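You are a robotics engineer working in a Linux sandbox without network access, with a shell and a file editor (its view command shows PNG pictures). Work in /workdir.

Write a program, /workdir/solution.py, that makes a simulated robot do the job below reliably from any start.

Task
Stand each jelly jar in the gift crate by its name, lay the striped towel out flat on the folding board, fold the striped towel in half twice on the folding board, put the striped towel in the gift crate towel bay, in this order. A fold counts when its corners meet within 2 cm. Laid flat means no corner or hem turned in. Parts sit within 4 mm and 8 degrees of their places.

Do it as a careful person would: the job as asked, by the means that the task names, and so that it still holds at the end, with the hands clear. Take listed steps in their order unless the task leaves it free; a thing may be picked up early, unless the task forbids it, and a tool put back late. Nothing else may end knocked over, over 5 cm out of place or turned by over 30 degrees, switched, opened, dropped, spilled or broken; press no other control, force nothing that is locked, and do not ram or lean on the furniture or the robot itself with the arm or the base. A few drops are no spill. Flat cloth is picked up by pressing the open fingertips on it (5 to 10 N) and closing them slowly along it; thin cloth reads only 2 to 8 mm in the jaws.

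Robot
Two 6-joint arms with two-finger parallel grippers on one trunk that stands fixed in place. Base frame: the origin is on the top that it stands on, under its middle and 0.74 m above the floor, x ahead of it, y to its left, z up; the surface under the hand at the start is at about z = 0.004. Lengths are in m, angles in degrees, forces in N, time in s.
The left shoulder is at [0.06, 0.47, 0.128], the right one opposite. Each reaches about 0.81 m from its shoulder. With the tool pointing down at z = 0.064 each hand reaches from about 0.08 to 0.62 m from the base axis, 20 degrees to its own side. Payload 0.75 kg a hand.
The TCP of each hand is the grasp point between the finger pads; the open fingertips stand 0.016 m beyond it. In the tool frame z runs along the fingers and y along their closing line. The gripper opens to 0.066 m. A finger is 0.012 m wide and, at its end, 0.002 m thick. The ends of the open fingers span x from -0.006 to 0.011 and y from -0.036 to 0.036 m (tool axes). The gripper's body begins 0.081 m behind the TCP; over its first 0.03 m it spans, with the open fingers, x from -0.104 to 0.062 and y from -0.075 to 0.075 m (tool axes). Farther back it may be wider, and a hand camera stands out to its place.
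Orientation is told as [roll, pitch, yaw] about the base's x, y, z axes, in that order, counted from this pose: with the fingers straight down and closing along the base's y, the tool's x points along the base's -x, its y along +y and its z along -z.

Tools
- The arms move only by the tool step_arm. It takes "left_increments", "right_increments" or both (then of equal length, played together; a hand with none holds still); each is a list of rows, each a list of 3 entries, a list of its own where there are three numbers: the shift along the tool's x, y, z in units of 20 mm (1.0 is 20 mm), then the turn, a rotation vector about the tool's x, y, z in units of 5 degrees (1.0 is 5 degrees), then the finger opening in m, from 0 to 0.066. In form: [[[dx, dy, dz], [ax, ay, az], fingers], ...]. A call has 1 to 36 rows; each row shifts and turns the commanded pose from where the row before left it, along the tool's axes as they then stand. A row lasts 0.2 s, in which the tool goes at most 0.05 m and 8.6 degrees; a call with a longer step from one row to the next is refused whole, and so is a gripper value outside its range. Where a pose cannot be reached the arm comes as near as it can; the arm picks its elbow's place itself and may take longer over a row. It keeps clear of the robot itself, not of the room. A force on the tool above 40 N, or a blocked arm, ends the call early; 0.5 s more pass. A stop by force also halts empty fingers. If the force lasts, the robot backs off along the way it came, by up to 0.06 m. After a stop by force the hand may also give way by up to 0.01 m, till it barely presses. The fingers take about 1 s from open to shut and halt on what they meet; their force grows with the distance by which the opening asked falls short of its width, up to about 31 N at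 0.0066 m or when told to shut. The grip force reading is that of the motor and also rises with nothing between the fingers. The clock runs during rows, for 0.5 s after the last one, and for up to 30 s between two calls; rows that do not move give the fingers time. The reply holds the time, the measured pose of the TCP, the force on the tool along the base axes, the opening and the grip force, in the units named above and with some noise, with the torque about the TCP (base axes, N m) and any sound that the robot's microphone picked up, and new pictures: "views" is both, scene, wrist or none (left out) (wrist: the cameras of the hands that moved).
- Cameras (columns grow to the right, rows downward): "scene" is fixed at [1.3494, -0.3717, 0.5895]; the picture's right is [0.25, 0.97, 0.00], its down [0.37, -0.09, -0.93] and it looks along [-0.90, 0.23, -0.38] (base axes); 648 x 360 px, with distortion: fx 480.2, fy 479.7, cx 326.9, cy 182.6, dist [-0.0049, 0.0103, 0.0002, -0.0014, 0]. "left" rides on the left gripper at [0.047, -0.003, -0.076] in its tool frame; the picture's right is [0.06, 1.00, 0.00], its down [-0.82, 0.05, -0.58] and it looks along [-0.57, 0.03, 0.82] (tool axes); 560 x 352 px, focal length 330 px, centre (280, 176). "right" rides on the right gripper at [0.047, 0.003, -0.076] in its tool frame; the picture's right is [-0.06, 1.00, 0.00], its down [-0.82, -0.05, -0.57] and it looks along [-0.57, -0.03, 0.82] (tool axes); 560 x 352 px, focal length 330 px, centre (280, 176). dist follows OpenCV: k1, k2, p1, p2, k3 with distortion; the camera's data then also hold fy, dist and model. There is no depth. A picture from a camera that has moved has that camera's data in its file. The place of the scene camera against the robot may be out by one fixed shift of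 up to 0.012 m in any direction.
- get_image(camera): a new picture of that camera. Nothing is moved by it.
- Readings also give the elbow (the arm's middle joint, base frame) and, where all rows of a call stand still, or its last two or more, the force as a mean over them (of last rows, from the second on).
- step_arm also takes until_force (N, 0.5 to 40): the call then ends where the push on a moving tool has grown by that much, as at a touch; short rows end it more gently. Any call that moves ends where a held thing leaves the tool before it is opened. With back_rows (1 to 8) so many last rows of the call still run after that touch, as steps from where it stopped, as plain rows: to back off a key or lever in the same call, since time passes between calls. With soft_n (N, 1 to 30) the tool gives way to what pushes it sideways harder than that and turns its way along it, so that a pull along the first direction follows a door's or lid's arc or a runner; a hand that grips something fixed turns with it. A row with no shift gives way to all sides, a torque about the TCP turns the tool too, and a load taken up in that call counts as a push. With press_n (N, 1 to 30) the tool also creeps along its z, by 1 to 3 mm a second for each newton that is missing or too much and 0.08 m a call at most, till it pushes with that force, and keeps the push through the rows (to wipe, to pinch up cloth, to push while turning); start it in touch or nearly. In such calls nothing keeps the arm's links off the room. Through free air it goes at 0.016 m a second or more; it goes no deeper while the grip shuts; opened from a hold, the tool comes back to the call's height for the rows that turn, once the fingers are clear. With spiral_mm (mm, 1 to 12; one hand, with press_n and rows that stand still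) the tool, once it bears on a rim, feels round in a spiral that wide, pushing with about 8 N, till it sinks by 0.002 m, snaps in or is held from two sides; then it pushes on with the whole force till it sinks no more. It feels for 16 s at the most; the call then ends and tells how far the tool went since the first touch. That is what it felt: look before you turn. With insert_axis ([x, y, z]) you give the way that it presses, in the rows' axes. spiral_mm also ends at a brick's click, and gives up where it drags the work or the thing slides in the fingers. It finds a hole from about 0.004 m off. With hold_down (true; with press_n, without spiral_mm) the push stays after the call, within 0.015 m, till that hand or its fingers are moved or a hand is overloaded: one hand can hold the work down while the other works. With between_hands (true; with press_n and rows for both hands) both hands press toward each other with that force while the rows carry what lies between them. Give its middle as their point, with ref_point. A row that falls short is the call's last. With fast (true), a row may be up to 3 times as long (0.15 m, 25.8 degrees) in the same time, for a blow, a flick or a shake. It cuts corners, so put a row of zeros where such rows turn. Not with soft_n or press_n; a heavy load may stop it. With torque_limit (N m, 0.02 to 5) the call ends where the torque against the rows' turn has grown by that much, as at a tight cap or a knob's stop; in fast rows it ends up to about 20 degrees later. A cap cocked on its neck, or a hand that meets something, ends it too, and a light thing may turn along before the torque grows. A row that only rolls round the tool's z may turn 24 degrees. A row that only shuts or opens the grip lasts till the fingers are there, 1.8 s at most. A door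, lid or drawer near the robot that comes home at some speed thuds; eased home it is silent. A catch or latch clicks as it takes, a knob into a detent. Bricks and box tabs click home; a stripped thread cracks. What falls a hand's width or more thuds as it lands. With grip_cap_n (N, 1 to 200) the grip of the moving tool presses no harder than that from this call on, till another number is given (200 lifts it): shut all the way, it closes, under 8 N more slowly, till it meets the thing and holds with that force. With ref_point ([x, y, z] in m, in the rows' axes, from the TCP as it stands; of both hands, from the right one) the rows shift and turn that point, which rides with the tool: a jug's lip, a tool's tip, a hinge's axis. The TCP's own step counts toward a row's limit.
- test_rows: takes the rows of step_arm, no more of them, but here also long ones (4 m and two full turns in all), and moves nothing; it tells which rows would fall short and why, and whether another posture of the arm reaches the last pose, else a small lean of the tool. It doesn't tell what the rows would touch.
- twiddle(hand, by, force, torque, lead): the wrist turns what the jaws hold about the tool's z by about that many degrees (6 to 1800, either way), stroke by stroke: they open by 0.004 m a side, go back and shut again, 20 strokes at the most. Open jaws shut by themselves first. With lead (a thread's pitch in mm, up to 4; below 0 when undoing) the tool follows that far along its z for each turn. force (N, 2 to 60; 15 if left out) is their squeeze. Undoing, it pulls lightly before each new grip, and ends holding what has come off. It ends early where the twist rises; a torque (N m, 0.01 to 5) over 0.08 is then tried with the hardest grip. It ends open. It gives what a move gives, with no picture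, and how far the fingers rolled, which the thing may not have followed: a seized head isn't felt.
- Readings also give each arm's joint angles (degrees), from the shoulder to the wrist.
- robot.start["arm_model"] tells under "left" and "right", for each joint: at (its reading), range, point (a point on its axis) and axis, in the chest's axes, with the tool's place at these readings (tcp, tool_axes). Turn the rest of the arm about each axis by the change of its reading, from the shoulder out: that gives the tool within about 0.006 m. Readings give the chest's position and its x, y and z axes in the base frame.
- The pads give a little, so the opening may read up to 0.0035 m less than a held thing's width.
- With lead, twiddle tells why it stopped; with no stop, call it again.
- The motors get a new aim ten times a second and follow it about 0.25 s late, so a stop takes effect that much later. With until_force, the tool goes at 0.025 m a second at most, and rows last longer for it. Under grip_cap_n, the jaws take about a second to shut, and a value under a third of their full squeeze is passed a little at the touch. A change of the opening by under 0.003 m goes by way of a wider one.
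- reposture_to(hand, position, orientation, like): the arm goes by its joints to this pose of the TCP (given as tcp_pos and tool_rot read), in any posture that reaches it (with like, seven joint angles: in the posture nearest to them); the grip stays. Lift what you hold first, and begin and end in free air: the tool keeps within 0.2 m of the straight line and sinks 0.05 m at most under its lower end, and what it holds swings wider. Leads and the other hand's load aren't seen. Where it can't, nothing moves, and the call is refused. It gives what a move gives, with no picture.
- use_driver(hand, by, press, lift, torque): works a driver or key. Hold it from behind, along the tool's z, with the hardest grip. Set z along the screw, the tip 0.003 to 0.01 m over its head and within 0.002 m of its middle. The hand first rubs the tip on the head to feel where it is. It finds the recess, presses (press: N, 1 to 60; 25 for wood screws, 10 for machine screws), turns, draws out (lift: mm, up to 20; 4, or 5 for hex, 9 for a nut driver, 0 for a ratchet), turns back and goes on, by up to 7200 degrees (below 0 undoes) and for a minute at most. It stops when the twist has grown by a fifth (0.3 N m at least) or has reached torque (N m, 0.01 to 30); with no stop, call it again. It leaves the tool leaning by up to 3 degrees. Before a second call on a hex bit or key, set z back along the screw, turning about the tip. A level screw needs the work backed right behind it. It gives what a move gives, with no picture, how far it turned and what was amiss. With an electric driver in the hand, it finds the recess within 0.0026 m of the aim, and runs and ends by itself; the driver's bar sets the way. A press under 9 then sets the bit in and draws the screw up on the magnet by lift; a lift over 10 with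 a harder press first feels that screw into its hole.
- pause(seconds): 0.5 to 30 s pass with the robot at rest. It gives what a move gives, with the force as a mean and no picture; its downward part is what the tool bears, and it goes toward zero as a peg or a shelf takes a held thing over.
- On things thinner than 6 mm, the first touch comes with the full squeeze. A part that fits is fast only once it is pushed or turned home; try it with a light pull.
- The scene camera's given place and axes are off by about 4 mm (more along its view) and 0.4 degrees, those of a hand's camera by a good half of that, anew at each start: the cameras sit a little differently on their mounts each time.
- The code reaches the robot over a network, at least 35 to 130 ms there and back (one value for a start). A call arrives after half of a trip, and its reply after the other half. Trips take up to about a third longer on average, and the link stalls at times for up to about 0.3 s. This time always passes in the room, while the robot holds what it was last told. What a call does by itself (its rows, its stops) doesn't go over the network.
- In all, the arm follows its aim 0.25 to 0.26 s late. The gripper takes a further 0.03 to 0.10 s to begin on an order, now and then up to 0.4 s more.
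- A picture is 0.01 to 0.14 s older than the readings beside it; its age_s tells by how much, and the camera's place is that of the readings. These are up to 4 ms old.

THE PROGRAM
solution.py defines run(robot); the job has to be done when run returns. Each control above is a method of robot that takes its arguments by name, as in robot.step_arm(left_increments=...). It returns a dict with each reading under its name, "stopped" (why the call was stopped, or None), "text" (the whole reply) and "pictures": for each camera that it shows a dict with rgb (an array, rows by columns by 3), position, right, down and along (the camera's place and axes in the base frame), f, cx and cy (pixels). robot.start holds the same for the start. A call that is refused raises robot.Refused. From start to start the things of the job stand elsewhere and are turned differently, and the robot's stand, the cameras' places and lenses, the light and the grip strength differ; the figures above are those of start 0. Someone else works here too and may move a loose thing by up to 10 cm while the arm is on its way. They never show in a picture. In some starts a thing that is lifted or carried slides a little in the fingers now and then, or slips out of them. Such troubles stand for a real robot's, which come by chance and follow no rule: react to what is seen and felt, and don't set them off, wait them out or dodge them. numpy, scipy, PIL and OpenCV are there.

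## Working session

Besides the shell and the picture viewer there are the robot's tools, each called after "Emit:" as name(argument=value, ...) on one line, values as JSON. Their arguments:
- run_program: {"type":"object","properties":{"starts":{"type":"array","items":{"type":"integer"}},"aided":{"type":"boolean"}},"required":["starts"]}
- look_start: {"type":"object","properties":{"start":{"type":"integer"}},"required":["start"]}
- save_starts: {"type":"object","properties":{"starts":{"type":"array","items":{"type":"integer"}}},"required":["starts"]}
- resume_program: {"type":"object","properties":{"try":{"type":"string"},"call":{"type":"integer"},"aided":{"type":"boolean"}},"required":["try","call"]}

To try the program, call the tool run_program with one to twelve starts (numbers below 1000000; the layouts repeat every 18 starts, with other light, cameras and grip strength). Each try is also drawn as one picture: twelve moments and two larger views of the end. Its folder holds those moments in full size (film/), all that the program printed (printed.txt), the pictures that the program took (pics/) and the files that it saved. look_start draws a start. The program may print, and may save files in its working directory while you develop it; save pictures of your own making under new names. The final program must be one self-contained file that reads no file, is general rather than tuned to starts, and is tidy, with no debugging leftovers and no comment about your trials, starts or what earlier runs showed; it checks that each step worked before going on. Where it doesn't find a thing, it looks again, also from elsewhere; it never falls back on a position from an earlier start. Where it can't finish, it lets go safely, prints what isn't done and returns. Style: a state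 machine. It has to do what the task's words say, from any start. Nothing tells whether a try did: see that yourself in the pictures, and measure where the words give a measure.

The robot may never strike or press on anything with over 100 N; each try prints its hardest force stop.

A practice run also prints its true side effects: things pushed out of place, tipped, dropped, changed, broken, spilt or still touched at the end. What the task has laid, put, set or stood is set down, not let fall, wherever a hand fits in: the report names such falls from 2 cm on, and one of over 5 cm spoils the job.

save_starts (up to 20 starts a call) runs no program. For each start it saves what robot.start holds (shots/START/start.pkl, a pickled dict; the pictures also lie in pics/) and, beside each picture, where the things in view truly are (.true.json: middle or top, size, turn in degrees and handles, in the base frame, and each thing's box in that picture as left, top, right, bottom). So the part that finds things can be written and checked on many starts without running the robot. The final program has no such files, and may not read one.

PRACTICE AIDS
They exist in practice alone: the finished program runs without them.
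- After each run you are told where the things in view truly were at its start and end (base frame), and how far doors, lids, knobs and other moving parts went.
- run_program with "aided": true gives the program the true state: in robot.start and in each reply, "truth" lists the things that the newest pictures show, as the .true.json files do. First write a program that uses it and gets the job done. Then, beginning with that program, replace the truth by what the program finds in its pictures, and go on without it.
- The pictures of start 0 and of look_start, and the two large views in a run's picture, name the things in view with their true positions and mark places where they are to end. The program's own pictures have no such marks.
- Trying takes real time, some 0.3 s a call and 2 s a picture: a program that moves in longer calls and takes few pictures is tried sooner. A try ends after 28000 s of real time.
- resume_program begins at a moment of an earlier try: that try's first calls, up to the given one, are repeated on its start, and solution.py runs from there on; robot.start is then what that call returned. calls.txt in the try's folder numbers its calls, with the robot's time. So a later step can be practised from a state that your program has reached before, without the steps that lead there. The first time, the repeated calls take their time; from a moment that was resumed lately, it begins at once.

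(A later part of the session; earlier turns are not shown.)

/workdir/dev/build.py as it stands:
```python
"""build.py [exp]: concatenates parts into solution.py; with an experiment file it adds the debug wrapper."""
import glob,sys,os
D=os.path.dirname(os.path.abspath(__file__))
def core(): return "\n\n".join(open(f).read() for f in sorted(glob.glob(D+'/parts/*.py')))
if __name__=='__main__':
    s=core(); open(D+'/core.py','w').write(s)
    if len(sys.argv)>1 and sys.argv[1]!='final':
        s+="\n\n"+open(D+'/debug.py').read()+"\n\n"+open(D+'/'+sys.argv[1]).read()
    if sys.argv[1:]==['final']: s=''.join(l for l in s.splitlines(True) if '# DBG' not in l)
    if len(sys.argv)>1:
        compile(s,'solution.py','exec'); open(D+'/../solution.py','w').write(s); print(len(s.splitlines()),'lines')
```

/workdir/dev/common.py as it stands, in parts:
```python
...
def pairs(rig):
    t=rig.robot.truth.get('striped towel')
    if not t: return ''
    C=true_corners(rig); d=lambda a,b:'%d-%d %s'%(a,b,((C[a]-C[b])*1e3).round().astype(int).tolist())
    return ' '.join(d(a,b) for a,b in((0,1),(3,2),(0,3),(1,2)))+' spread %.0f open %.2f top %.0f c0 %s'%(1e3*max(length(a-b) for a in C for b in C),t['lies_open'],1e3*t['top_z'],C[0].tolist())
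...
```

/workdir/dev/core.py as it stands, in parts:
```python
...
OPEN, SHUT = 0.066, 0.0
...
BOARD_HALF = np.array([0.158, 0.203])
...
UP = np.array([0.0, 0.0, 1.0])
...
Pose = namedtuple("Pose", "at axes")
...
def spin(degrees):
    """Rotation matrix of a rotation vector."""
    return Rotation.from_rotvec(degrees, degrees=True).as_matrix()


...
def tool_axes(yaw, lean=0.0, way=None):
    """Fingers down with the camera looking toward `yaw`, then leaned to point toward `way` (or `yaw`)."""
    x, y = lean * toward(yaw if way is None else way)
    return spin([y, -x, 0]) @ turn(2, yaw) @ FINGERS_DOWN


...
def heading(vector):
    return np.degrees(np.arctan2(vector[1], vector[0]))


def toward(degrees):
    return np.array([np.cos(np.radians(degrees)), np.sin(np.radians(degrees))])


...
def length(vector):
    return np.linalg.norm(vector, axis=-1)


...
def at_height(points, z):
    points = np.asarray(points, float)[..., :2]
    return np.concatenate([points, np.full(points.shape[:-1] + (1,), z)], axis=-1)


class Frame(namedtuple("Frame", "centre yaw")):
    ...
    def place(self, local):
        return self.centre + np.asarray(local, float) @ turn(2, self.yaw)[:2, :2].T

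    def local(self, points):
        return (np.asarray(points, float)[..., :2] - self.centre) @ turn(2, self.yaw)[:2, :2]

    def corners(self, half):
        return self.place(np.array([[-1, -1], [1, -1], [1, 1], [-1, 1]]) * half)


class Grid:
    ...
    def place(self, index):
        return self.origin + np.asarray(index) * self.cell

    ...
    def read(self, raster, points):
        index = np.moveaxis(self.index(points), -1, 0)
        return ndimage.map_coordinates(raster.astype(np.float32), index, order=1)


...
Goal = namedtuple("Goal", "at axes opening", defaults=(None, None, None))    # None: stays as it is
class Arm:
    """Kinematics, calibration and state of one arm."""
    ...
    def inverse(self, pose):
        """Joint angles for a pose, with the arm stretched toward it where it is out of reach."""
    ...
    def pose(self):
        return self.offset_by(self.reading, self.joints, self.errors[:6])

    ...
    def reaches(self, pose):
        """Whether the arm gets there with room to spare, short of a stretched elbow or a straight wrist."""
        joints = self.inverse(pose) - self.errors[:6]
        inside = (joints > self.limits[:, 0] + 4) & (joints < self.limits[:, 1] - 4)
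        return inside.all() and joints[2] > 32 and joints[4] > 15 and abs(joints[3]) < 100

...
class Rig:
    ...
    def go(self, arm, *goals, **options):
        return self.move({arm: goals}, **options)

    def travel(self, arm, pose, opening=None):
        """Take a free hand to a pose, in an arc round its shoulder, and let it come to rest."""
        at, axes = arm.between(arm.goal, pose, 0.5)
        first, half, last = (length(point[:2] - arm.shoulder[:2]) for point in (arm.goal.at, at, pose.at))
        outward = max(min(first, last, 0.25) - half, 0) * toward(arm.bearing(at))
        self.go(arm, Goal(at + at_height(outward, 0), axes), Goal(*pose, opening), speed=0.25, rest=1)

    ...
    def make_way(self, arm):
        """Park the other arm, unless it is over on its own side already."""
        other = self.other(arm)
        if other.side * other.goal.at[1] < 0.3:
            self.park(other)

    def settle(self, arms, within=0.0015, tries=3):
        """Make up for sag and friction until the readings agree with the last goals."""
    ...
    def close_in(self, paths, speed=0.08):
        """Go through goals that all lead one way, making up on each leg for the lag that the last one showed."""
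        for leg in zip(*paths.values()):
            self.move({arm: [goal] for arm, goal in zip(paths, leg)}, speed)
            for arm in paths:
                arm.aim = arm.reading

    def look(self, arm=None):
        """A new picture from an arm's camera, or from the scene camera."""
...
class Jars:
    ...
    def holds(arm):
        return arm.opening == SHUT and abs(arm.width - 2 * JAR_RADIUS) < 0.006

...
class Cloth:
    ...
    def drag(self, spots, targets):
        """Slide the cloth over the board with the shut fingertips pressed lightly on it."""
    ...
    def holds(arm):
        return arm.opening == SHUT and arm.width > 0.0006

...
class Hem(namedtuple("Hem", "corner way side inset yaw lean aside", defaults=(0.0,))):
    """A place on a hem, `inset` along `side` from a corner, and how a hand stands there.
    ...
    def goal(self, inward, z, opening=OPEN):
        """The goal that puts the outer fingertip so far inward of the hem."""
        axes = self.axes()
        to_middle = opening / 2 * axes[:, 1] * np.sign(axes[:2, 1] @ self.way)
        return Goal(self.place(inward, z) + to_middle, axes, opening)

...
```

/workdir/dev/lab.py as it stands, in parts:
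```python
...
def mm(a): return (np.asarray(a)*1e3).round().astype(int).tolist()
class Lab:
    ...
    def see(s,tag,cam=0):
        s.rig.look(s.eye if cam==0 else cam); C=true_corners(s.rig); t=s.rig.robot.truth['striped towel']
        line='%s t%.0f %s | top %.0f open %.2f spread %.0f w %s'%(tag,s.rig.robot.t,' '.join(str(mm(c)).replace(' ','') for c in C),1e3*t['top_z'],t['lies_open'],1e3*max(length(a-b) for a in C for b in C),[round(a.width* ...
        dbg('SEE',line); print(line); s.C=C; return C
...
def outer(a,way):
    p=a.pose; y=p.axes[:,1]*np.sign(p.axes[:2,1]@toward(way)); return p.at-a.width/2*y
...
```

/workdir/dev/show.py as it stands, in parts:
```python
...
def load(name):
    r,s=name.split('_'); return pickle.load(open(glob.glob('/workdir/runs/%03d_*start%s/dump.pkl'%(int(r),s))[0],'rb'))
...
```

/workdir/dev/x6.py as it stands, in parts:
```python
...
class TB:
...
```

```bash
cd /workdir/dev; cat parts_old3/70_fold.py; cat e10.py; cat show.py; cat ed.py; cat x5.py
```

```text
# ---------------------------------------------------------------- folding the towel and putting it away

class Folder:
    """Folds the towel by lifting it along its middle line and laying both halves down together."""

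    SPAN = 0.135            # from the towel's middle to each hand in the first fold
    OPENING, FORCE = 0.056, 13
    SENSE, LEAN = 1, 0  # DBG
    INSET, PRESS = 0.028, None  # DBG

    def __init__(self, cloth):
        self.cloth, self.rig, self.board = cloth, cloth.rig, cloth.board

    @staticmethod
    def route(end, way, depth, slack=0.05):
        """Places for a pinch that lays what hangs `depth` below it toward `way`, and draws it on by `slack`."""
        steps = [(depth + slack, depth + 0.04), (depth + 0.7 * slack, depth + 0.008),
                 (0.75 * depth + 0.35 * slack, 0.75 * depth), (0.05, 0.038), (0.022, 0.016), (0.0, 0.013)]
        return [at_height(end - back * way, z) for back, z in steps]

    def lay(self, routes, way, lean=0):
        """Take the pinches down their routes and let go. Tells whether they held to the end."""
        rig, arms = self.rig, list(routes)
        tilt = np.cross(UP, at_height(way, 0)) * lean
        poses = {arm: [Pose(at, spin(share * tilt) @ arm.goal.axes) for at, share in zip(route, (0, 0.1, 0.4, 1, 1, 1))]
                 for arm, route in routes.items()}
        rig.move({arm: poses[arm][:1] for arm in arms}, speed=0.1)
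        rig.settle(arms, 0.003, 2)
        rig.look(); dbg('UP', pairs(rig))  # DBG
        rig.move({arm: poses[arm][1:] for arm in arms}, speed=0.1)
        rig.settle(arms, 0.003, 1)
        rig.look(); dbg('DOWN', pairs(rig))  # DBG
        return all(map(self.cloth.holds, arms))

    def let_go(self, arms, way):
        """Open away from the laid cloth, so that the ridge that was in the fingers can fall over."""
        def outward(arm):
            return arm.goal.axes[:, 1] * np.sign(arm.goal.axes[:2, 1] @ way)

        self.rig.move({arm: [Goal(arm.goal.at + 0.012 * np.where(outward(arm)[2] < -0.1, -1, 1) * outward(arm), None, 0.028)]
                       for arm in arms}, least_rows=3, rest=2)
        self.rig.move({arm: [Goal(arm.goal.at - 0.04 * arm.goal.axes[:, 2] + at_height(0.005 * way, 0))] for arm in arms}, speed=0.08)

    def iron(self, ends, yaws, way):
        """Press the fold flat, outward from where the fingertips left it."""
        rig, arms = self.rig, list(ends)
        axes = {arm: arm.level(at_height(ends[arm] + 0.015 * way, 0.04), yaws[arm], 30).axes for arm in arms}
        self.cloth.come_down({arm: Pose(at_height(ends[arm] - 0.007 * way, 0.04), axes[arm]) for arm in arms}, 0.002, (0.012, 0.0))
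        rig.look(); dbg('LOOSE', pairs(rig))  # DBG
        rig.move({arm: [Goal(at_height(ends[arm] + 0.012 * way, 0.011))] for arm in arms}, speed=0.03)
        rig.move({arm: [Goal()] for arm in arms}, least_rows=3, press_n=3)
        self.cloth.lift_off(arms)

    def finish(self, routes, way, lean=0):
        arms = list(routes)
        yaws = {arm: yaw_and_lean(arm.goal.axes)[0] for arm in arms}
        if not self.lay(routes, way, lean):
            self.cloth.put_down(arms)
            return False
        ends = {arm: arm.pose.at[:2] for arm in arms}
        self.let_go(arms, way)
        self.iron(ends, yaws, way)
        return True

    def fold_lengthwise(self, box):
        """With both hands, along the stripes. Tells whether the hands held."""
        cloth, arms = self.cloth, self.rig.arms
        way, depth = self.SENSE * box.across, (TOWEL[0] - self.OPENING) / 2
        middle = np.array([max(box.frame.centre[0] + 0.01, 0.3) if self.SENSE > 0 else 0.205, box.frame.centre[1]])
        routes = {arm: self.route(middle + arm.side * (self.SPAN - 0.003) * box.along, way, depth) for arm in arms}
        tops = {arm: at_height(routes[arm][0][:2] + (box.frame.centre - middle + (depth + 0.01) * way), depth + 0.04) for arm in arms}
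        if not cloth.pinch({arm: Grip(box.frame.place([0, arm.side * self.SPAN]), -arm.side * box.along,
                                      opening=self.OPENING, route=[tops[arm], *routes[arm]]) for arm in arms}, self.FORCE):
            cloth.put_down(arms)
            return False
        [self.rig.look(arm) for arm in arms]; dbg('WIDTHS', [arm.width for arm in arms], pairs(self.rig))  # DBG
        self.rig.move({arm: [Goal(tops[arm])] for arm in arms}, speed=0.1)
        return self.finish(routes, way, self.LEAN)

    def fold_across(self, box):
        """With the right hand, across the stripes. Returns the fold's place, near the left hand, or None."""
        cloth, right = self.cloth, self.rig.right
        way, depth = box.along, (TOWEL[1] - self.OPENING) / 2
        end = np.array([0.25, min(self.board.centre[1] + 0.15, 0.02)])
        if not cloth.pinch({right: Grip(box.frame.centre, box.across, opening=self.OPENING)}, self.FORCE):
            cloth.put_down([right])
            return None
        self.rig.look(right); dbg('WIDTHS', right.width, pairs(self.rig))  # DBG
        self.rig.go(right, Goal(at_height(box.frame.centre - 0.02 * way, depth + 0.04)), speed=0.1)
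        return end if self.finish({right: self.route(end, way, depth)}, way) else None

    def stow(self, box, crate):
        """With the left hand, by the last fold, and laid down in the bay the same side up."""
        cloth, left = self.cloth, self.rig.left
        way, depth = toward(crate.yaw), TOWEL[1] / 2 - self.INSET - self.OPENING / 2
        route = self.route(crate.place(BAY) + (0.106 - self.INSET) * way, way, depth, 0.025)
        spot = box.frame.place([0, box.size[1] / 2 - self.INSET])
        if not cloth.pinch({left: Grip(spot, box.across, opening=self.OPENING)}, self.FORCE):
            cloth.put_down([left])
            return False
        self.rig.look(left); dbg('WIDTHS', left.width, pairs(self.rig))  # DBG
        high, inward = depth + 0.09, box.frame.yaw
        cloth.carry({left: [(*spot, 0.09, inward), (*(spot + 0.02 * box.along), high, inward)]}, 0.1)
        self.rig.look(); dbg('LIFTED', pairs(self.rig))  # DBG
        cloth.carry({left: [(*(route[0][:2] + 0.02 * way), high, crate.yaw - 90)]}, 0.1)
        if not self.lay({left: route}, way):
            return False
        if self.PRESS:
            self.rig.go(left, Goal(), least_rows=4, press_n=self.PRESS)
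            self.rig.go(left, Goal(opening=0.055), least_rows=8, rest=1, press_n=self.PRESS)
        else:
            self.rig.go(left, Goal(left.goal.at + at_height(0.008 * way, 0), None, 0.05), least_rows=5, rest=2)
        self.rig.look(left)  # DBG
        cloth.lift_off([left])
        return True

    def take_out(self, outline, crate):
        """Lift the towel out of the crate and put it on the board. Tells whether the hand held."""
        cloth, left = self.cloth, self.rig.left
        spot = outline.points[length(outline.points - crate.place(BAY)).argmin()]
        held = cloth.pinch({left: Grip(spot, toward(-90))})
        x, y = self.board.place([-0.03, 0.1])
        held = held and cloth.carry({left: [(*spot, 0.3, -90), (x, y - 0.06, 0.27, -90), (x, y, 0.1, -90)]}, 0.15)
        cloth.put_down([left])
        return held
exec(open('/workdir/dev/common.py').read())
LIMIT=640
def stop(job,state):
    t=job.rig.robot.t
    if state=='jars' and not hasattr(job,'k'):
        k=job.k=START//18+START%18; F=job.folder
        F.SENSE,F.LEAN=((1,0),(-1,30))[k%2]; F.INSET=(0.028,0.052)[k//2%2]; F.PRESS=(None,4)[k%3==0]
        dbg('VARIANT',F.SENSE,F.INSET,F.PRESS)
    if state!=getattr(job,'last',None): print('%s@%d'%(state,t),end=' '); job.last=state
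    return state in('spread','take_out') and t>LIMIT
Job.stop=stop
run=harness(run)
"""show.py run_start [pics a-b or list] [cols] [scale] [cam]"""
import sys,glob,pickle,cv2,numpy as np
from mont import montage
def load(name):
    r,s=name.split('_'); return pickle.load(open(glob.glob('/workdir/runs/%03d_*start%s/dump.pkl'%(int(r),s))[0],'rb'))
def rgb(v): return cv2.imdecode(v['png'],1)
if __name__=='__main__':
    ims=[];lab=[]
    for name in sys.argv[1].split(','):
        V=load(name)['views']; idx=[]
        for p in (sys.argv[2] if len(sys.argv)>2 else '7:').split(','):
            if ':' in p: a,b=p.split(':'); idx+=list(range(len(V)))[slice(int(a) if a else None,int(b) if b else None)]
            elif p.lstrip('-').isdigit(): idx+=[int(p)%len(V)] if int(p)<len(V) else []
            else: idx+=[i for i,v in enumerate(V) if p in v['where']]
        for i in idx:
            if len(sys.argv)>5 and V[i]['cam'] not in sys.argv[5]: continue
            ims.append(rgb(V[i])[...,::-1]); lab.append('%s p%d t%.0f %s %s'%(name,i,V[i]['t'],V[i]['cam'][0],V[i]['where'].split('<')[0]))
    montage(ims,int(sys.argv[3]) if len(sys.argv)>3 else 4,labels=lab,scale=float(sys.argv[4]) if len(sys.argv)>4 else 0.55)
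def sub(f,a,b,n=1):
    f='/workdir/dev/parts/'+f; s=open(f).read(); assert s.count(a)>=1,(f,a); open(f,'w').write(s.replace(a,b) if n==0 else s.replace(a,b,n))
def swap(f,start,end,new):
    """replace from `start` up to (not including) `end`"""
    f='/workdir/dev/parts/'+f; s=open(f).read(); i=s.index(start); j=s.index(end,i+1) if end else len(s); open(f,'w').write(s[:i]+new+s[j:])
exec(open('/workdir/dev/common.py').read())
def stop(job,state):
    print('%s@%d'%(state,job.rig.robot.t),end=' ')
    return state in('take_out','jars') or state=='spread' and job.box is not None
Job.stop=stop
def survey(job):
    rig=job.rig; job.board=restore(rig,'22_11'); job.jar_work,job.cloth=Jars(rig,job.board),Cloth(rig,job.board)
    job.spreader,job.folder=Spreader(job.cloth),Folder(job.cloth); job.likely=job.board.centre
    job.jar_work.crate=Frame(job.board.place([0.035,0.385]),job.board.yaw)
    return 'spread'
Job.survey=survey
run=harness(run)
```

```bash
cd /workdir/dev; ls; ls ../runs | tail -30; cat k2.py; grep -h "NOTE\|RESULT" ../runs/031*/dbg.txt | cut -c1-260; cat parts/30_board.py | head -30; grep -n "CRATE_HALF\|^BAY\|SLOT" parts/33_crate.py | head
```

```text
__pycache__
build.py
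cal0.py
cal1.py
cal2.py
cal3.py
col0.py
common.py
core.py
debug.py
e1.py
e10.py
e2.py
e3.py
e4.py
e5.py
e6.py
e7.py
e8.py
e9.py
ed.py
f1.py
f2.py
fake.py
fr0.py
gs.py
hv.py
j0.py
j1.py
j2.py
j3.py
j4.py
j5.py
j6.py
j7.py
k1.py
k2.py
kin0.py
lab.py
lib0.py
mont.py
ms.py
ms2.py
ov.py
parts
parts_old1
parts_old2
parts_old3
ps.py
queue.txt
show.py
t0.py
t1.py
t2.py
t3.py
t4.py
t5.py
t6.py
t7.py
t8.py
t9.py
x.py
x1.py
x2.py
x3.py
x4.py
x5.py
x6.py
zv.py
021_start16
022_start0
022_start11
022_start12
022_start15
022_start17
022_start2
022_start3
022_start5
022_start6
022_start7
022_start8
022_start9
023_start11
024_start11
025_start11
026_start11
027_start11
028_start11
029_start11
030_start11
031_start11
032_start11
033_start11
034_start11
035_start11
036_start11
037_start11
038_start11
039_start11
from core import *
import pickle
start=pickle.load(open('/workdir/shots/11/start.pkl','rb'))
L,R=Arm('left',start),Arm('right',start)
def axes(way,yaw,aside,lean):
    x,y=lean*toward(way); return spin([y,-x,0])@tool_axes(yaw,aside)
def need(arm,at,way,yaw,lean,z=0.004):
    for aside in sorted(np.arange(-50,51,2.),key=abs):
        if arm.reaches(Pose(at_height(at,z),axes(way,yaw,aside,lean))): return aside
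for cy in(-0.195,-0.18,-0.135):
  for cx in(0.262,0.28,0.29,0.30,0.31):
    print(cy,cx,[[need(L,np.array([cx+0.127+0.012-0.032,cy+0.177-ins]),180,-90,l,z) for l,z in((0,0.004),(12,0.004),(22,0.004),(12,0.06))] for ins in(0.04,0.03)])
for y in(0.0,0.02,0.04,0.06,0.08,0.1):
    print(y,[[need(R,np.array([0.22,y-0.027]),90,yaw,l,0.022) for l in(-15,-8,0)] for yaw in(0,180)])
# ---------------------------------------------------------------- the board, and calibration on it

def find_board(view):
    """Rough place of the board: the brown rectangle with table around it. None if it is not seen."""
    grid = Grid((0.25, 0.0), (0.45, 0.8), 0.005)
    above = view.from_above(grid, BOARD_TOP)
    brown = is_board(above).astype(np.float32)
    patch = Grid((0, 0), 0.3, grid.cell).points()
    best = (0.45, None)
    for yaw in range(-45, 46, 3):
        beyond = (abs(Frame(np.zeros(2), yaw).local(patch)) - BOARD_HALF).max(axis=-1)
        inside, rim = beyond < 0, (beyond > 0) & (beyond < 0.03)
        score = cv2.filter2D(brown, -1, np.float32(inside / inside.sum() - 0.5 * rim / rim.sum()),
                             borderType=cv2.BORDER_CONSTANT)
        if score.max() > best[0]:
            best = (score.max(), Frame(grid.place(np.unravel_index(score.argmax(), score.shape)), yaw))
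    return best[1]


def board_edge_points(view, board, search):
    """Where brown turns to yellow within `search` pixels of the board's edges.

    Gives the sight of each such point, the edge that it belongs to and that edge's height: an edge
    that faces the camera shows its foot.
    """
    corners = board.corners(BOARD_HALF)
    steps = np.arange(-search - 5, search + 5.1, 0.5)
    pixels, edges, heights = [np.zeros((0, 2))], [], []
    for edge in range(4):
        start, end = corners[edge], corners[(edge + 1) % 4]
4:CRATE_HALF = np.array([0.13, 0.148])
8:BAY = np.array([0.0, -0.048])
```

```bash
cd /workdir/dev; cat > k3.py <<'E'
from core import *
import pickle
start=pickle.load(open('/workdir/shots/11/start.pkl','rb'))
L,R=Arm('left',start),Arm('right',start)
def axes(way,yaw,aside,lean):
    x,y=lean*toward(way); return spin([y,-x,0])@tool_axes(yaw,aside)
def need(arm,at,way,yaw,lean,z=0.004):
    for aside in sorted(np.arange(-50,51,2.),key=abs):
        if arm.reaches(Pose(at_height(at,z),axes(way,yaw,aside,lean))): return aside
print(R.limits)
for c in((0.31,-0.145),(0.31,-0.095),(0.31,-0.195),(0.26,-0.195),(0.31,-0.045)):
    p=np.array([c[0],c[1]-0.215])
    print(c,'scoop',[[need(R,p,90,yaw,l,0.01) for l in(25,35,45,55)] for yaw in(0,180)], R.inverse(Pose(at_height(p,0.01),axes(90,0,0,45))).round())
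    e=p+[0,0.33]
    print('    end',[[need(R,e,90,yaw,l,0.03) for l in(-30,-20,-10,0)] for yaw in(0,180)])
print('fold2 far->near / near->far')
for y in(-0.3,-0.25,-0.2,-0.15,-0.1,-0.05):
    print(y,'far',[[need(R,np.array([0.42,y]),180,yaw,l) for l in(25,35,45)] for yaw in(90,-90)],'end',[[need(R,np.array([0.2,y]),0,yaw,l,0.025) for l in(20,)] for yaw in(90,-90)],
      'near',[[need(R,np.array([0.19,y]),0,yaw,l) for l in(25,35,45)] for yaw in(90,-90)],'end',[[need(R,np.array([0.41,y]),180,yaw,l,0.025) for l in(20,10)] for yaw in(90,-90)])
E
python3 k3.py; grep -h "NOTE\|RESULT" ../runs/031*/dbg.txt | cut -c1-260 | head -30; head -c 1500 ../runs/031*/dbg.txt; grep -h "^board" ../runs/022_start11/dbg.txt
```

```text
[[-175.  175.]
 [-104.   70.]
 [   2.  178.]
 [-175.  175.]
 [-105.  126.]
 [-175.  175.]]
(0.31, -0.145) scoop [[np.float64(0.0), np.float64(0.0), np.float64(0.0), np.float64(0.0)], [np.float64(0.0), np.float64(0.0), np.float64(0.0), np.float64(0.0)]] [-10.   7. 141.  56.  57. -52.]
    end [[np.float64(8.0), np.float64(0.0), np.float64(0.0), np.float64(0.0)], [np.float64(-8.0), np.float64(0.0), np.float64(0.0), np.float64(0.0)]]
(0.31, -0.095) scoop [[np.float64(0.0), np.float64(0.0), np.float64(0.0), np.float64(0.0)], [np.float64(0.0), np.float64(0.0), np.float64(0.0), np.float64(0.0)]] [  2.   7. 142.  64.  52. -49.]
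    end [[np.float64(36.0), np.float64(20.0), np.float64(0.0), np.float64(0.0)], [np.float64(-36.0), np.float64(-20.0), np.float64(0.0), np.float64(0.0)]]
(0.31, -0.195) scoop [[np.float64(0.0), np.float64(0.0), np.float64(0.0), np.float64(0.0)], [np.float64(0.0), np.float64(0.0), np.float64(0.0), np.float64(0.0)]] [-20.   9. 139.  48.  62. -55.]
    end [[np.float64(0.0), np.float64(0.0), np.float64(0.0), np.float64(0.0)], [np.float64(0.0), np.float64(0.0), np.float64(0.0), np.float64(0.0)]]
(0.26, -0.195) scoop [[np.float64(0.0), np.float64(0.0), np.float64(0.0), np.float64(0.0)], [np.float64(0.0), np.float64(0.0), np.float64(0.0), np.float64(0.0)]] [-25.   3. 148.  47.  62. -60.]
    end [[np.float64(0.0), np.float64(0.0), np.float64(0.0), np.float64(0.0)], [np.float64(0.0), np.float64(0.0), np.float64(0.0), np.float64(0.0)]]
(0.31, -0.045) scoop [[np.float64(0.0), np.float64(0.0), np.float64(0.0), np.float64(0.0)], [None, np.float64(0.0), np.float64(0.0), np.float64(0.0)]] [ 13.   8. 141.  71.  47. -45.]
    end [[None, np.float64(50.0), np.float64(30.0), np.float64(8.0)], [None, np.float64(-50.0), np.float64(-30.0), np.float64(-8.0)]]
fold2 far->near / near->far
-0.3 far [[np.float64(0.0), np.float64(0.0), np.float64(0.0)], [np.float64(0.0), np.float64(0.0), np.float64(0.0)]] end [[np.float64(0.0)], [np.float64(-10.0)]] near [[np.float64(0.0), np.float64(0.0), np.float64(0.0)], [np.float64(0.0), np.float64(0.0), np.float64(0.0)]] end [[np.float64(0.0), np.float64(0.0)], [np.float64(0.0), np.float64(0.0)]]
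-0.25 far [[np.float64(0.0), np.float64(0.0), np.float64(0.0)], [np.float64(0.0), np.float64(0.0), np.float64(0.0)]] end [[np.float64(0.0)], [np.float64(-22.0)]] near [[np.float64(0.0), np.float64(0.0), np.float64(0.0)], [np.float64(0.0), np.float64(0.0), np.float64(0.0)]] end [[np.float64(0.0), np.float64(0.0)], [np.float64(0.0), np.float64(0.0)]]
-0.2 far [[np.float64(0.0), np.float64(0.0), np.float64(0.0)], [np.float64(0.0), np.float64(0.0), np.float64(0.0)]] end [[np.float64(0.0)], [None]] near [[np.float64(0.0), np.float64(0.0), np.float64(0.0)], [np.float64(0.0), np.float64(0.0), np.float64(0.0)]] end [[np.float64(0.0), np.float64(0.0)], [np.float64(0.0), np.float64(0.0)]]
-0.15 far [[np.float64(0.0), np.float64(0.0), np.float64(6.0)], [np.float64(0.0), np.float64(0.0), np.float64(-6.0)]] end [[np.float64(0.0)], [np.float64(-20.0)]] near [[np.float64(0.0), np.float64(0.0), np.float64(0.0)], [np.float64(0.0), np.float64(0.0), np.float64(0.0)]] end [[np.float64(0.0), np.float64(0.0)], [np.float64(0.0), np.float64(0.0)]]
-0.1 far [[np.float64(0.0), np.float64(8.0), np.float64(16.0)], [np.float64(0.0), np.float64(-8.0), np.float64(-16.0)]] end [[np.float64(0.0)], [np.float64(-18.0)]] near [[np.float64(0.0), np.float64(0.0), np.float64(0.0)], [np.float64(0.0), np.float64(0.0), np.float64(0.0)]] end [[np.float64(0.0), np.float64(0.0)], [np.float64(0.0), np.float64(0.0)]]
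-0.05 far [[np.float64(10.0), np.float64(18.0), np.float64(28.0)], [np.float64(-10.0), np.float64(-18.0), np.float64(-28.0)]] end [[np.float64(0.0)], [np.float64(-22.0)]] near [[np.float64(0.0), np.float64(0.0), np.float64(0.0)], [np.float64(0.0), np.float64(0.0), np.float64(0.0)]] end [[np.float64(4.0), np.float64(0.0)], [np.float64(-4.0), np.float64(0.0)]]
fold1(s),fold2(s),stow(s)
#1 t261 PIC0 scene see<fold1<<module> [[0.166, 0.039, 0.005], [0.422, 0.041, 0.005], [0.431, -0.314, 0.009], [0.18, -0.31, 0.005]] 0.99 0.014
SEE start t261 [166,39,5] [422,41,5] [431,-314,9] [180,-310,5] | top 14 open 0.99 spread 441 w []
HEM left Hem(at=array([0.423, 0.001]), way=np.float64(181.45225797498318), yaw=np.float64(271.4522579749832), aside=np.float64(8.0))
HEM right Hem(at=array([ 0.43 , -0.274]), way=np.float64(181.45225797498318), yaw=np.float64(91.45225797498318), aside=np.float64(0.0))
#2 t267 plough<fold1<<module>  L24 [0.4097, 0.012, 0.0767] [-8.9, -3.6, -89.4] F[-11.5, 13.8, -2.9] w0.066 R24 [0.4174, -0.2594, 0.0862] [8.5, 0.0, 93.9] F[-9.3, -3.7, -0.8] w0.066 
#3 t268 close_in<plough<fold1  L2 [0.409, 0.0118, 0.0371] [-9.1, -3.6, -90.0] F[3.5, -4.2, -1.0] w0.066 R2 [0.422, -0.2578, 0.0551] [7.7, -0.2, 94.4] F[1.4, 1.4, 3.6] w0.066 
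#4 t269 close_in<plough<fold1  L1 [0.41, 0.0068, 0.0361] [-8.6, -5.2, -91.0] F[4.6, -4.6, 1.1] w0.066 R1 [0.4194, -0.2651, 0.0382] [7.9, 0.4, 94.3] F[1.5, 1.9, 3.4] w0.066 
#5 t270 close_in<plough<fold1  L1 [0.409, 0.008, 0.0219] [-8.7, -5.1, -91.0] F[16.4, -15.5, 2.9] w0.066 R1 [0.4201, -0.2667, 0.0289] [7.9, 0.4, 94.0] F[1.1, 2.2, 3.0] w0.066 
#6 t271 plough<fold1<<module> {'press_n': 5} L4 [0.4091, 0.0081, 0.0217] [-8.4, -5.4, -90.8] F[12.3, -10.9, 8.5] w0.0653 R4 [0.4198, -0.2676, 0.024] [8.1, 0.6, 94.2] F[3.2, 2.6, 13.2] w0.0649 
TOUCH left d -12.6 z 5.3 [ 12.3 -10.9   8.5] 0.0653
TOUCH right d -board Frame(centre=array([ 0.3053, -0.1488]), yaw=np.float64(-0.3888566206409224)) [131, 130, 87, 108, 99, 124, 71]
```

```bash
cd /workdir/dev; cat > x7.py <<'E'
exec(open('/workdir/dev/x6.py').read())
def shift(s,over=0.015):
    box=TB(s.see('start',None)); R=s.R; s.rig.make_way(R)
    mid=(box.corners[0]+box.corners[1])/2
    lack=s.board.local(mid)[1]+BOARD_HALF[1]+over
    spot=mid+0.045*box.along
    s.cloth.drag({R:spot},{R:spot-(lack+0.002)*toward(s.board.yaw+90)})
    box=TB(s.see('dragged',R)); print('overhang',mm(-s.board.local(box.corners[:2])[:,1]-BOARD_HALF[1]))
def tipinfo(s,h,tag):
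    R=s.R; o=outer(R,heading(h.way)); return '%s d%.0f z%.1f w%.1f F%s'%(tag,1e3*(o[:2]-h.place(0,0)[:2])@h.way,1e3*o[2],1e3*R.width,R.force.round().astype(int).tolist())
def scoop(s,h,path,opening=0.04,floor=0.0,look=True):
    rig,R=s.rig,s.R; out=[]
    rig.travel(R,h.goal(-0.014,0.05,opening)[:2],opening) if R.goal.at[2]>0.1 else rig.go(R,h.goal(-0.014,0.04,opening))
    rig.close_in({R:[h.goal(-0.012,floor+z,opening) for z in(0.022,0.011,0.004)]},0.15)
    rig.go(R,Goal(),least_rows=4,press_n=3); out.append(tipinfo(s,h,'touch')); z0=outer(R,heading(h.way))[2]
    for d,z,o in path:
        rig.go(R,h.goal(d,z0+z,opening if o is None else o),speed=0.03,least_rows=2 if o is None else 6,rest=0 if o is None else 2); out.append(tipinfo(s,h,''))
        if look: rig.look(R)
    print(' |'.join(out))
def hem1(s,lean=45,yaw=0):
    box=TB(s.C); return Hem(box.corners[0],box.along,box.across,length(box.corners[1]-box.corners[0])/2,heading(box.across)+yaw,lean),box
def over(s,h,end,overhang,z=0.03,rise=0.4):
    rig,R=s.rig,s.R; start=R.pose.at
    def arc(angle):
        way=end.place(overhang,z)-start; cosine,sine=toward(angle)
        return Goal(start+(1-cosine)/2*way+rise*sine*length(way)*UP,end._replace(lean=np.interp(angle,[0,120],[-h.lean,end.lean])).axes())
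    rig.go(R,*[arc(t) for t in(30,60,90)],speed=0.12); s.see(' 90',None)
    rig.go(R,*[arc(t) for t in(120,150,180)],speed=0.12); rig.settle([R],0.003,1); rig.look()
    s.see(' down %s'%mm(R.pose.at),R)
    rig.go(R,Goal(end.place(overhang-0.004,z),None,0.018),rest=2)
    rig.go(R,Goal(end.place(overhang-0.024,z+0.01)),speed=0.04)
    rig.go(R,Goal(end.place(overhang-0.049,z+0.02),end.axes(0.5)),Goal(end.place(overhang-0.049,0.085),end.axes(0)),speed=0.07)
    rig.look(); s.see('end',R); print(pairs(rig))
PA=[(0.006,0,None),(0.012,0.008,None),(0.022,0.008,None),(0.024,0.014,SHUT)]
def one(s,path=PA,lean=45,overhang=0.018,z=0.026,end_lean=20,**k):
    shift(s); h,box=hem1(s,lean); scoop(s,h,path,**k)
    if s.cloth.holds(s.R): over(s,h,h._replace(corner=box.corners[3],way=-box.along,lean=end_lean),overhang,z)
E
echo "one(s)" > queue.txt; python3 build.py x7.py
```

```text
1901 lines
```

Emit:
resume_program(try="022_start11", call=196, aided=true)

```text
start 11: the program ran to its end; ended at 296 s after 33 calls; force stops 0; side effects: none; picture: runs/040_start11/film.png
truly, at the start (base frame, m): cherry jelly jar middle [0.015, 0.235, 0.032], turned 152.0 degrees; peach jelly jar middle [0.153, 0.11, 0.032], turned -51.0 degrees; grape jelly jar middle [0.081, 0.314, 0.032], turned 58.0 degrees; mint jelly jar middle [0.139, 0.228, 0.032], turned 98.0 degrees; striped towel middle [0.398, -0.468, 0.018], its own corners [[0.317, -0.56, 0.001], [0.326, -0.5, 0.001], [0.388, -0.358, 0.004], [0.419, -0.487, 0.025]], 28% lying open; folding board top [0.31, -0.145, 0.004], turned 90.0 degrees; gift crate towel bay top [0.345, 0.192, 0.006], turned 90.0 degrees; gift crate middle [0.345, 0.24, 0.021], turned 90.0 degrees
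truly, at the end (base frame, m): cherry jelly jar middle [0.254, 0.353, 0.038], turned -146.0 degrees; peach jelly jar middle [0.315, 0.355, 0.038], turned -14.0 degrees; grape jelly jar middle [0.377, 0.355, 0.038], turned 111.0 degrees; mint jelly jar middle [0.439, 0.353, 0.038], turned 130.0 degrees; striped towel middle [0.304, -0.088, 0.009], its own corners [[0.177, -0.007, 0.005], [0.43, -0.018, 0.005], [0.313, -0.103, 0.011], [0.307, -0.089, 0.007]], 46% lying open; folding board top [0.31, -0.145, 0.004], turned 90.0 degrees; gift crate middle [0.345, 0.24, 0.021], turned 90.0 degrees
one(s)
start t261 [166,39,5] [422,41,5] [431,-314,9] [180,-310,5] | top 14 open 0.99 spread 441 w []
dragged t274 [175,-8,5] [430,-14,5] [429,-369,7] [178,-357,5] | top 14 open 0.98 spread 441 w [7.8]
overhang [6, 16]
touch d-9 z1.2 w40.1 F[1, -3, 5] | d2 z0.9 w39.8 F[2, -9, 8] | d4 z2.2 w41.5 F[6, -9, -7] | d4 z1.3 w42.2 F[4, -20, 0] | d27 z13.2 w2.0 F[0, 2, 2]
 90 t288 [175,-8,5] [430,-18,5] [284,-217,67] [305,-192,58] | top 148 open 0.58 spread 255 w [2.0]
 down [298, -23, 23] t292 [177,-7,5] [430,-18,5] [313,-105,10] [307,-89,7] | top 43 open 0.46 spread 253 w [2.0]
end t296 [177,-7,5] [430,-18,5] [313,-103,11] [307,-89,7] | top 39 open 0.46 spread 253 w [18.4]
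0-1 [-253, 11, 0] 3-2 [-6, 14, -4] 0-3 [-130, 82, -2] 1-2 [117, 85, -6] spread 253 open 0.46 top 39 c0 [0.177, -0.007, 0.005]
real 101 16:20:13
```

```bash
cd /workdir/dev; python3 show.py 40_11 '1:' 4 0.7
```

```text
(no output)
```

View /workdir/tmp/m.png

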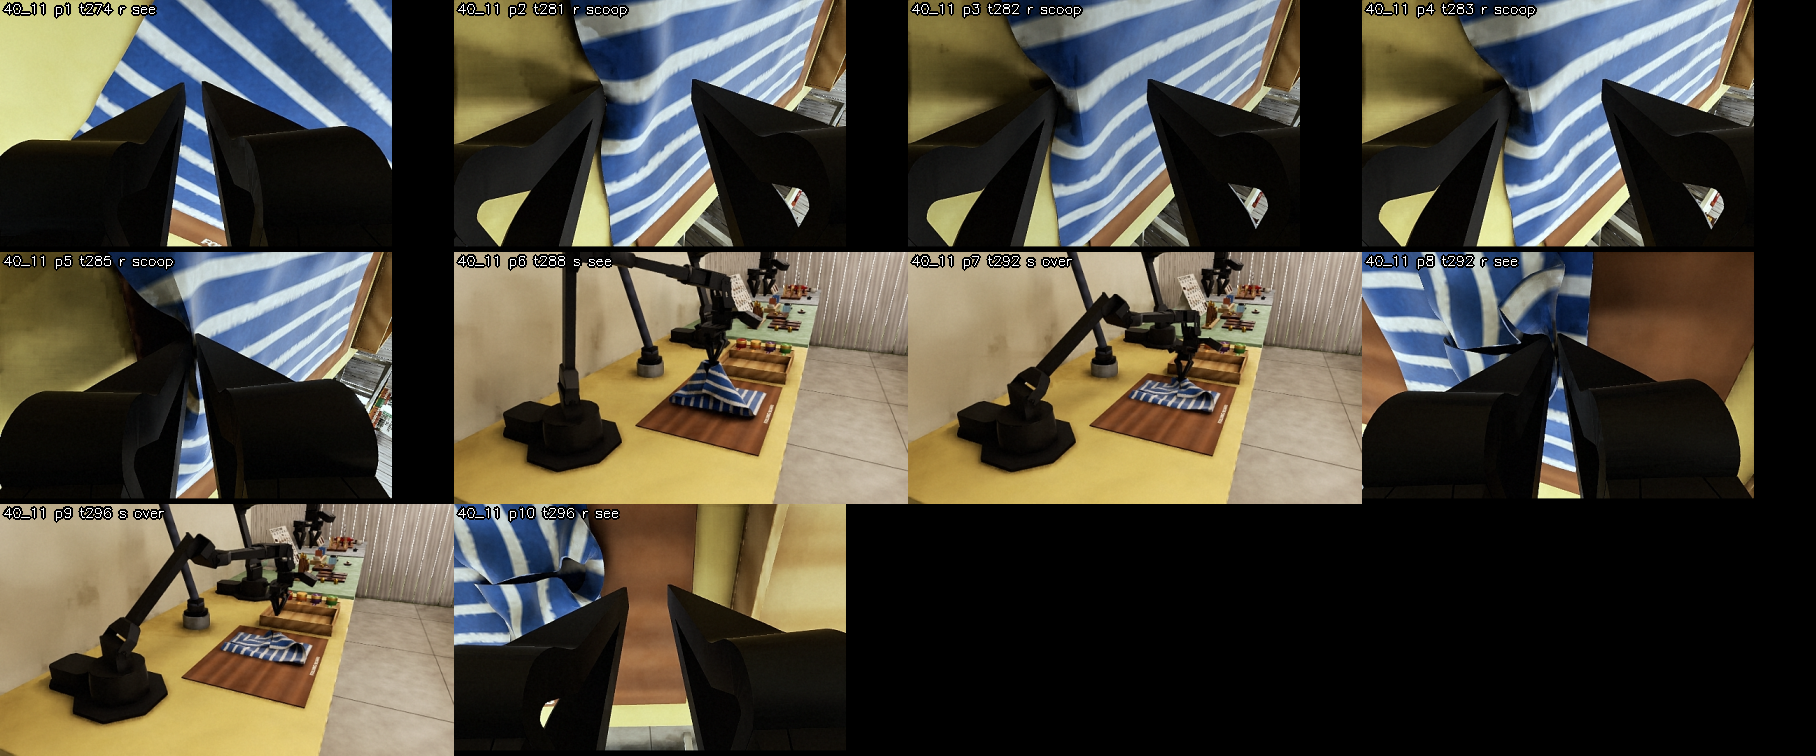

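```bash
cd /workdir/dev; ls -la --time-style=full-iso e[5-9].py x.py x[1-4].py parts_old*/70_fold.py | awk '{print $5,$7,$9}'; cat parts_old1/70_fold.py | head -90; for d in ../runs/0{10..30}_start*; do echo "$(basename $d) $(head -c 150 $d/printed.txt | head -1)"; done | awk -F_ '!s[$1]++' | cut -c1-200
```

```text
2754 06:09:19.062770303 e5.py
5194 06:57:14.895712575 e6.py
1212 08:47:49.770744465 e7.py
1579 09:31:46.887844929 e8.py
1848 11:37:12.951710839 e9.py
6503 12:15:23.181253575 parts_old2/70_fold.py
7188 15:25:56.958332765 parts_old3/70_fold.py
9100 08:38:03.307196938 x.py
3349 13:12:43.763984807 x1.py
2716 14:03:32.303874666 x2.py
58 14:24:05.043862359 x3.py
4610 15:03:34.100302735 x4.py
010_start2 long 0.035 1 True 0.0023
011_start0 
012_start0 
013_start16 flat pairs 0-1 0.240 2-3 0.246 | 0-3 0.347 1-2 0.355 open 0.96 top 0.018 [[0.217, -0.297, 0.005], [0.457, -0.301, 0.005], [0.458, 0.054, 0.006], [0.21
014_start16 flat pairs 0-1 0.240 2-3 0.246 | 0-3 0.347 1-2 0.355 open 0.96 top 0.018 [[0.217, -0.297, 0.005], [0.457, -0.301, 0.005], [0.458, 0.054, 0.006], [0.21
015_start16 back pairs 0-1 0.253 2-3 0.253 | 0-3 0.349 1-2 0.353 open 0.99 top 0.012 [[0.177, -0.293, 0.005], [0.43, -0.302, 0.005], [0.441, 0.051, 0.007], [0.188
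016_start16 
017_start16 back pairs 0-1 0.251 2-3 0.252 | 0-3 0.349 1-2 0.353 open 1.00 top 0.012 [[0.18, -0.292, 0.005], [0.431, -0.3, 0.005], [0.44, 0.053, 0.007], [0.188, 0
018_start16 back pairs 0-1 0.252 2-3 0.253 | 0-3 0.350 1-2 0.354 open 1.00 top 0.012 [[0.178, -0.293, 0.005], [0.43, -0.302, 0.005], [0.44, 0.052, 0.007], [0.187,
019_start16 [ 0.319 -0.15 ] 13 8 tilt -0.21 z 4.1 Fz 15.1 Tx -0.13 xy [ 0.3217 -0.1445] w 62.2 | w 8.5 3.0 dy [ 15.  22. -32. -25.] back [ 2. 10. -1.  5.]
020_start0 
021_start16 
022_start0 survey@0 jars@22 spread@201 fold_lengthwise@515 fold_across@568 stow@613 check@652 take_out@654 
023_start11 drags(s)
024_start11 waterfall(s,0.004,0.056,10,1,4)
025_start11 classic(s,0.004,0.056,10,1,0)
026_start11 fold2(s,0.018,0.05,0.018,0.025,25)
027_start11 fold2(s,0.022,0.05,0.018,0.025,25)
028_start11 fold2(s,0.02,0.05,0.025,0.025,25)
029_start11 fold2(s,0,0.05,0.025,0.025,25)
030_start11 trials(s,[(15,0.02,0.01),(30,0.02,0.005),(45,0.022,0.003,0.05),(30,0.03,0.01,0.05)])cat: parts_old1/70_fold.py: No such file or directory
```

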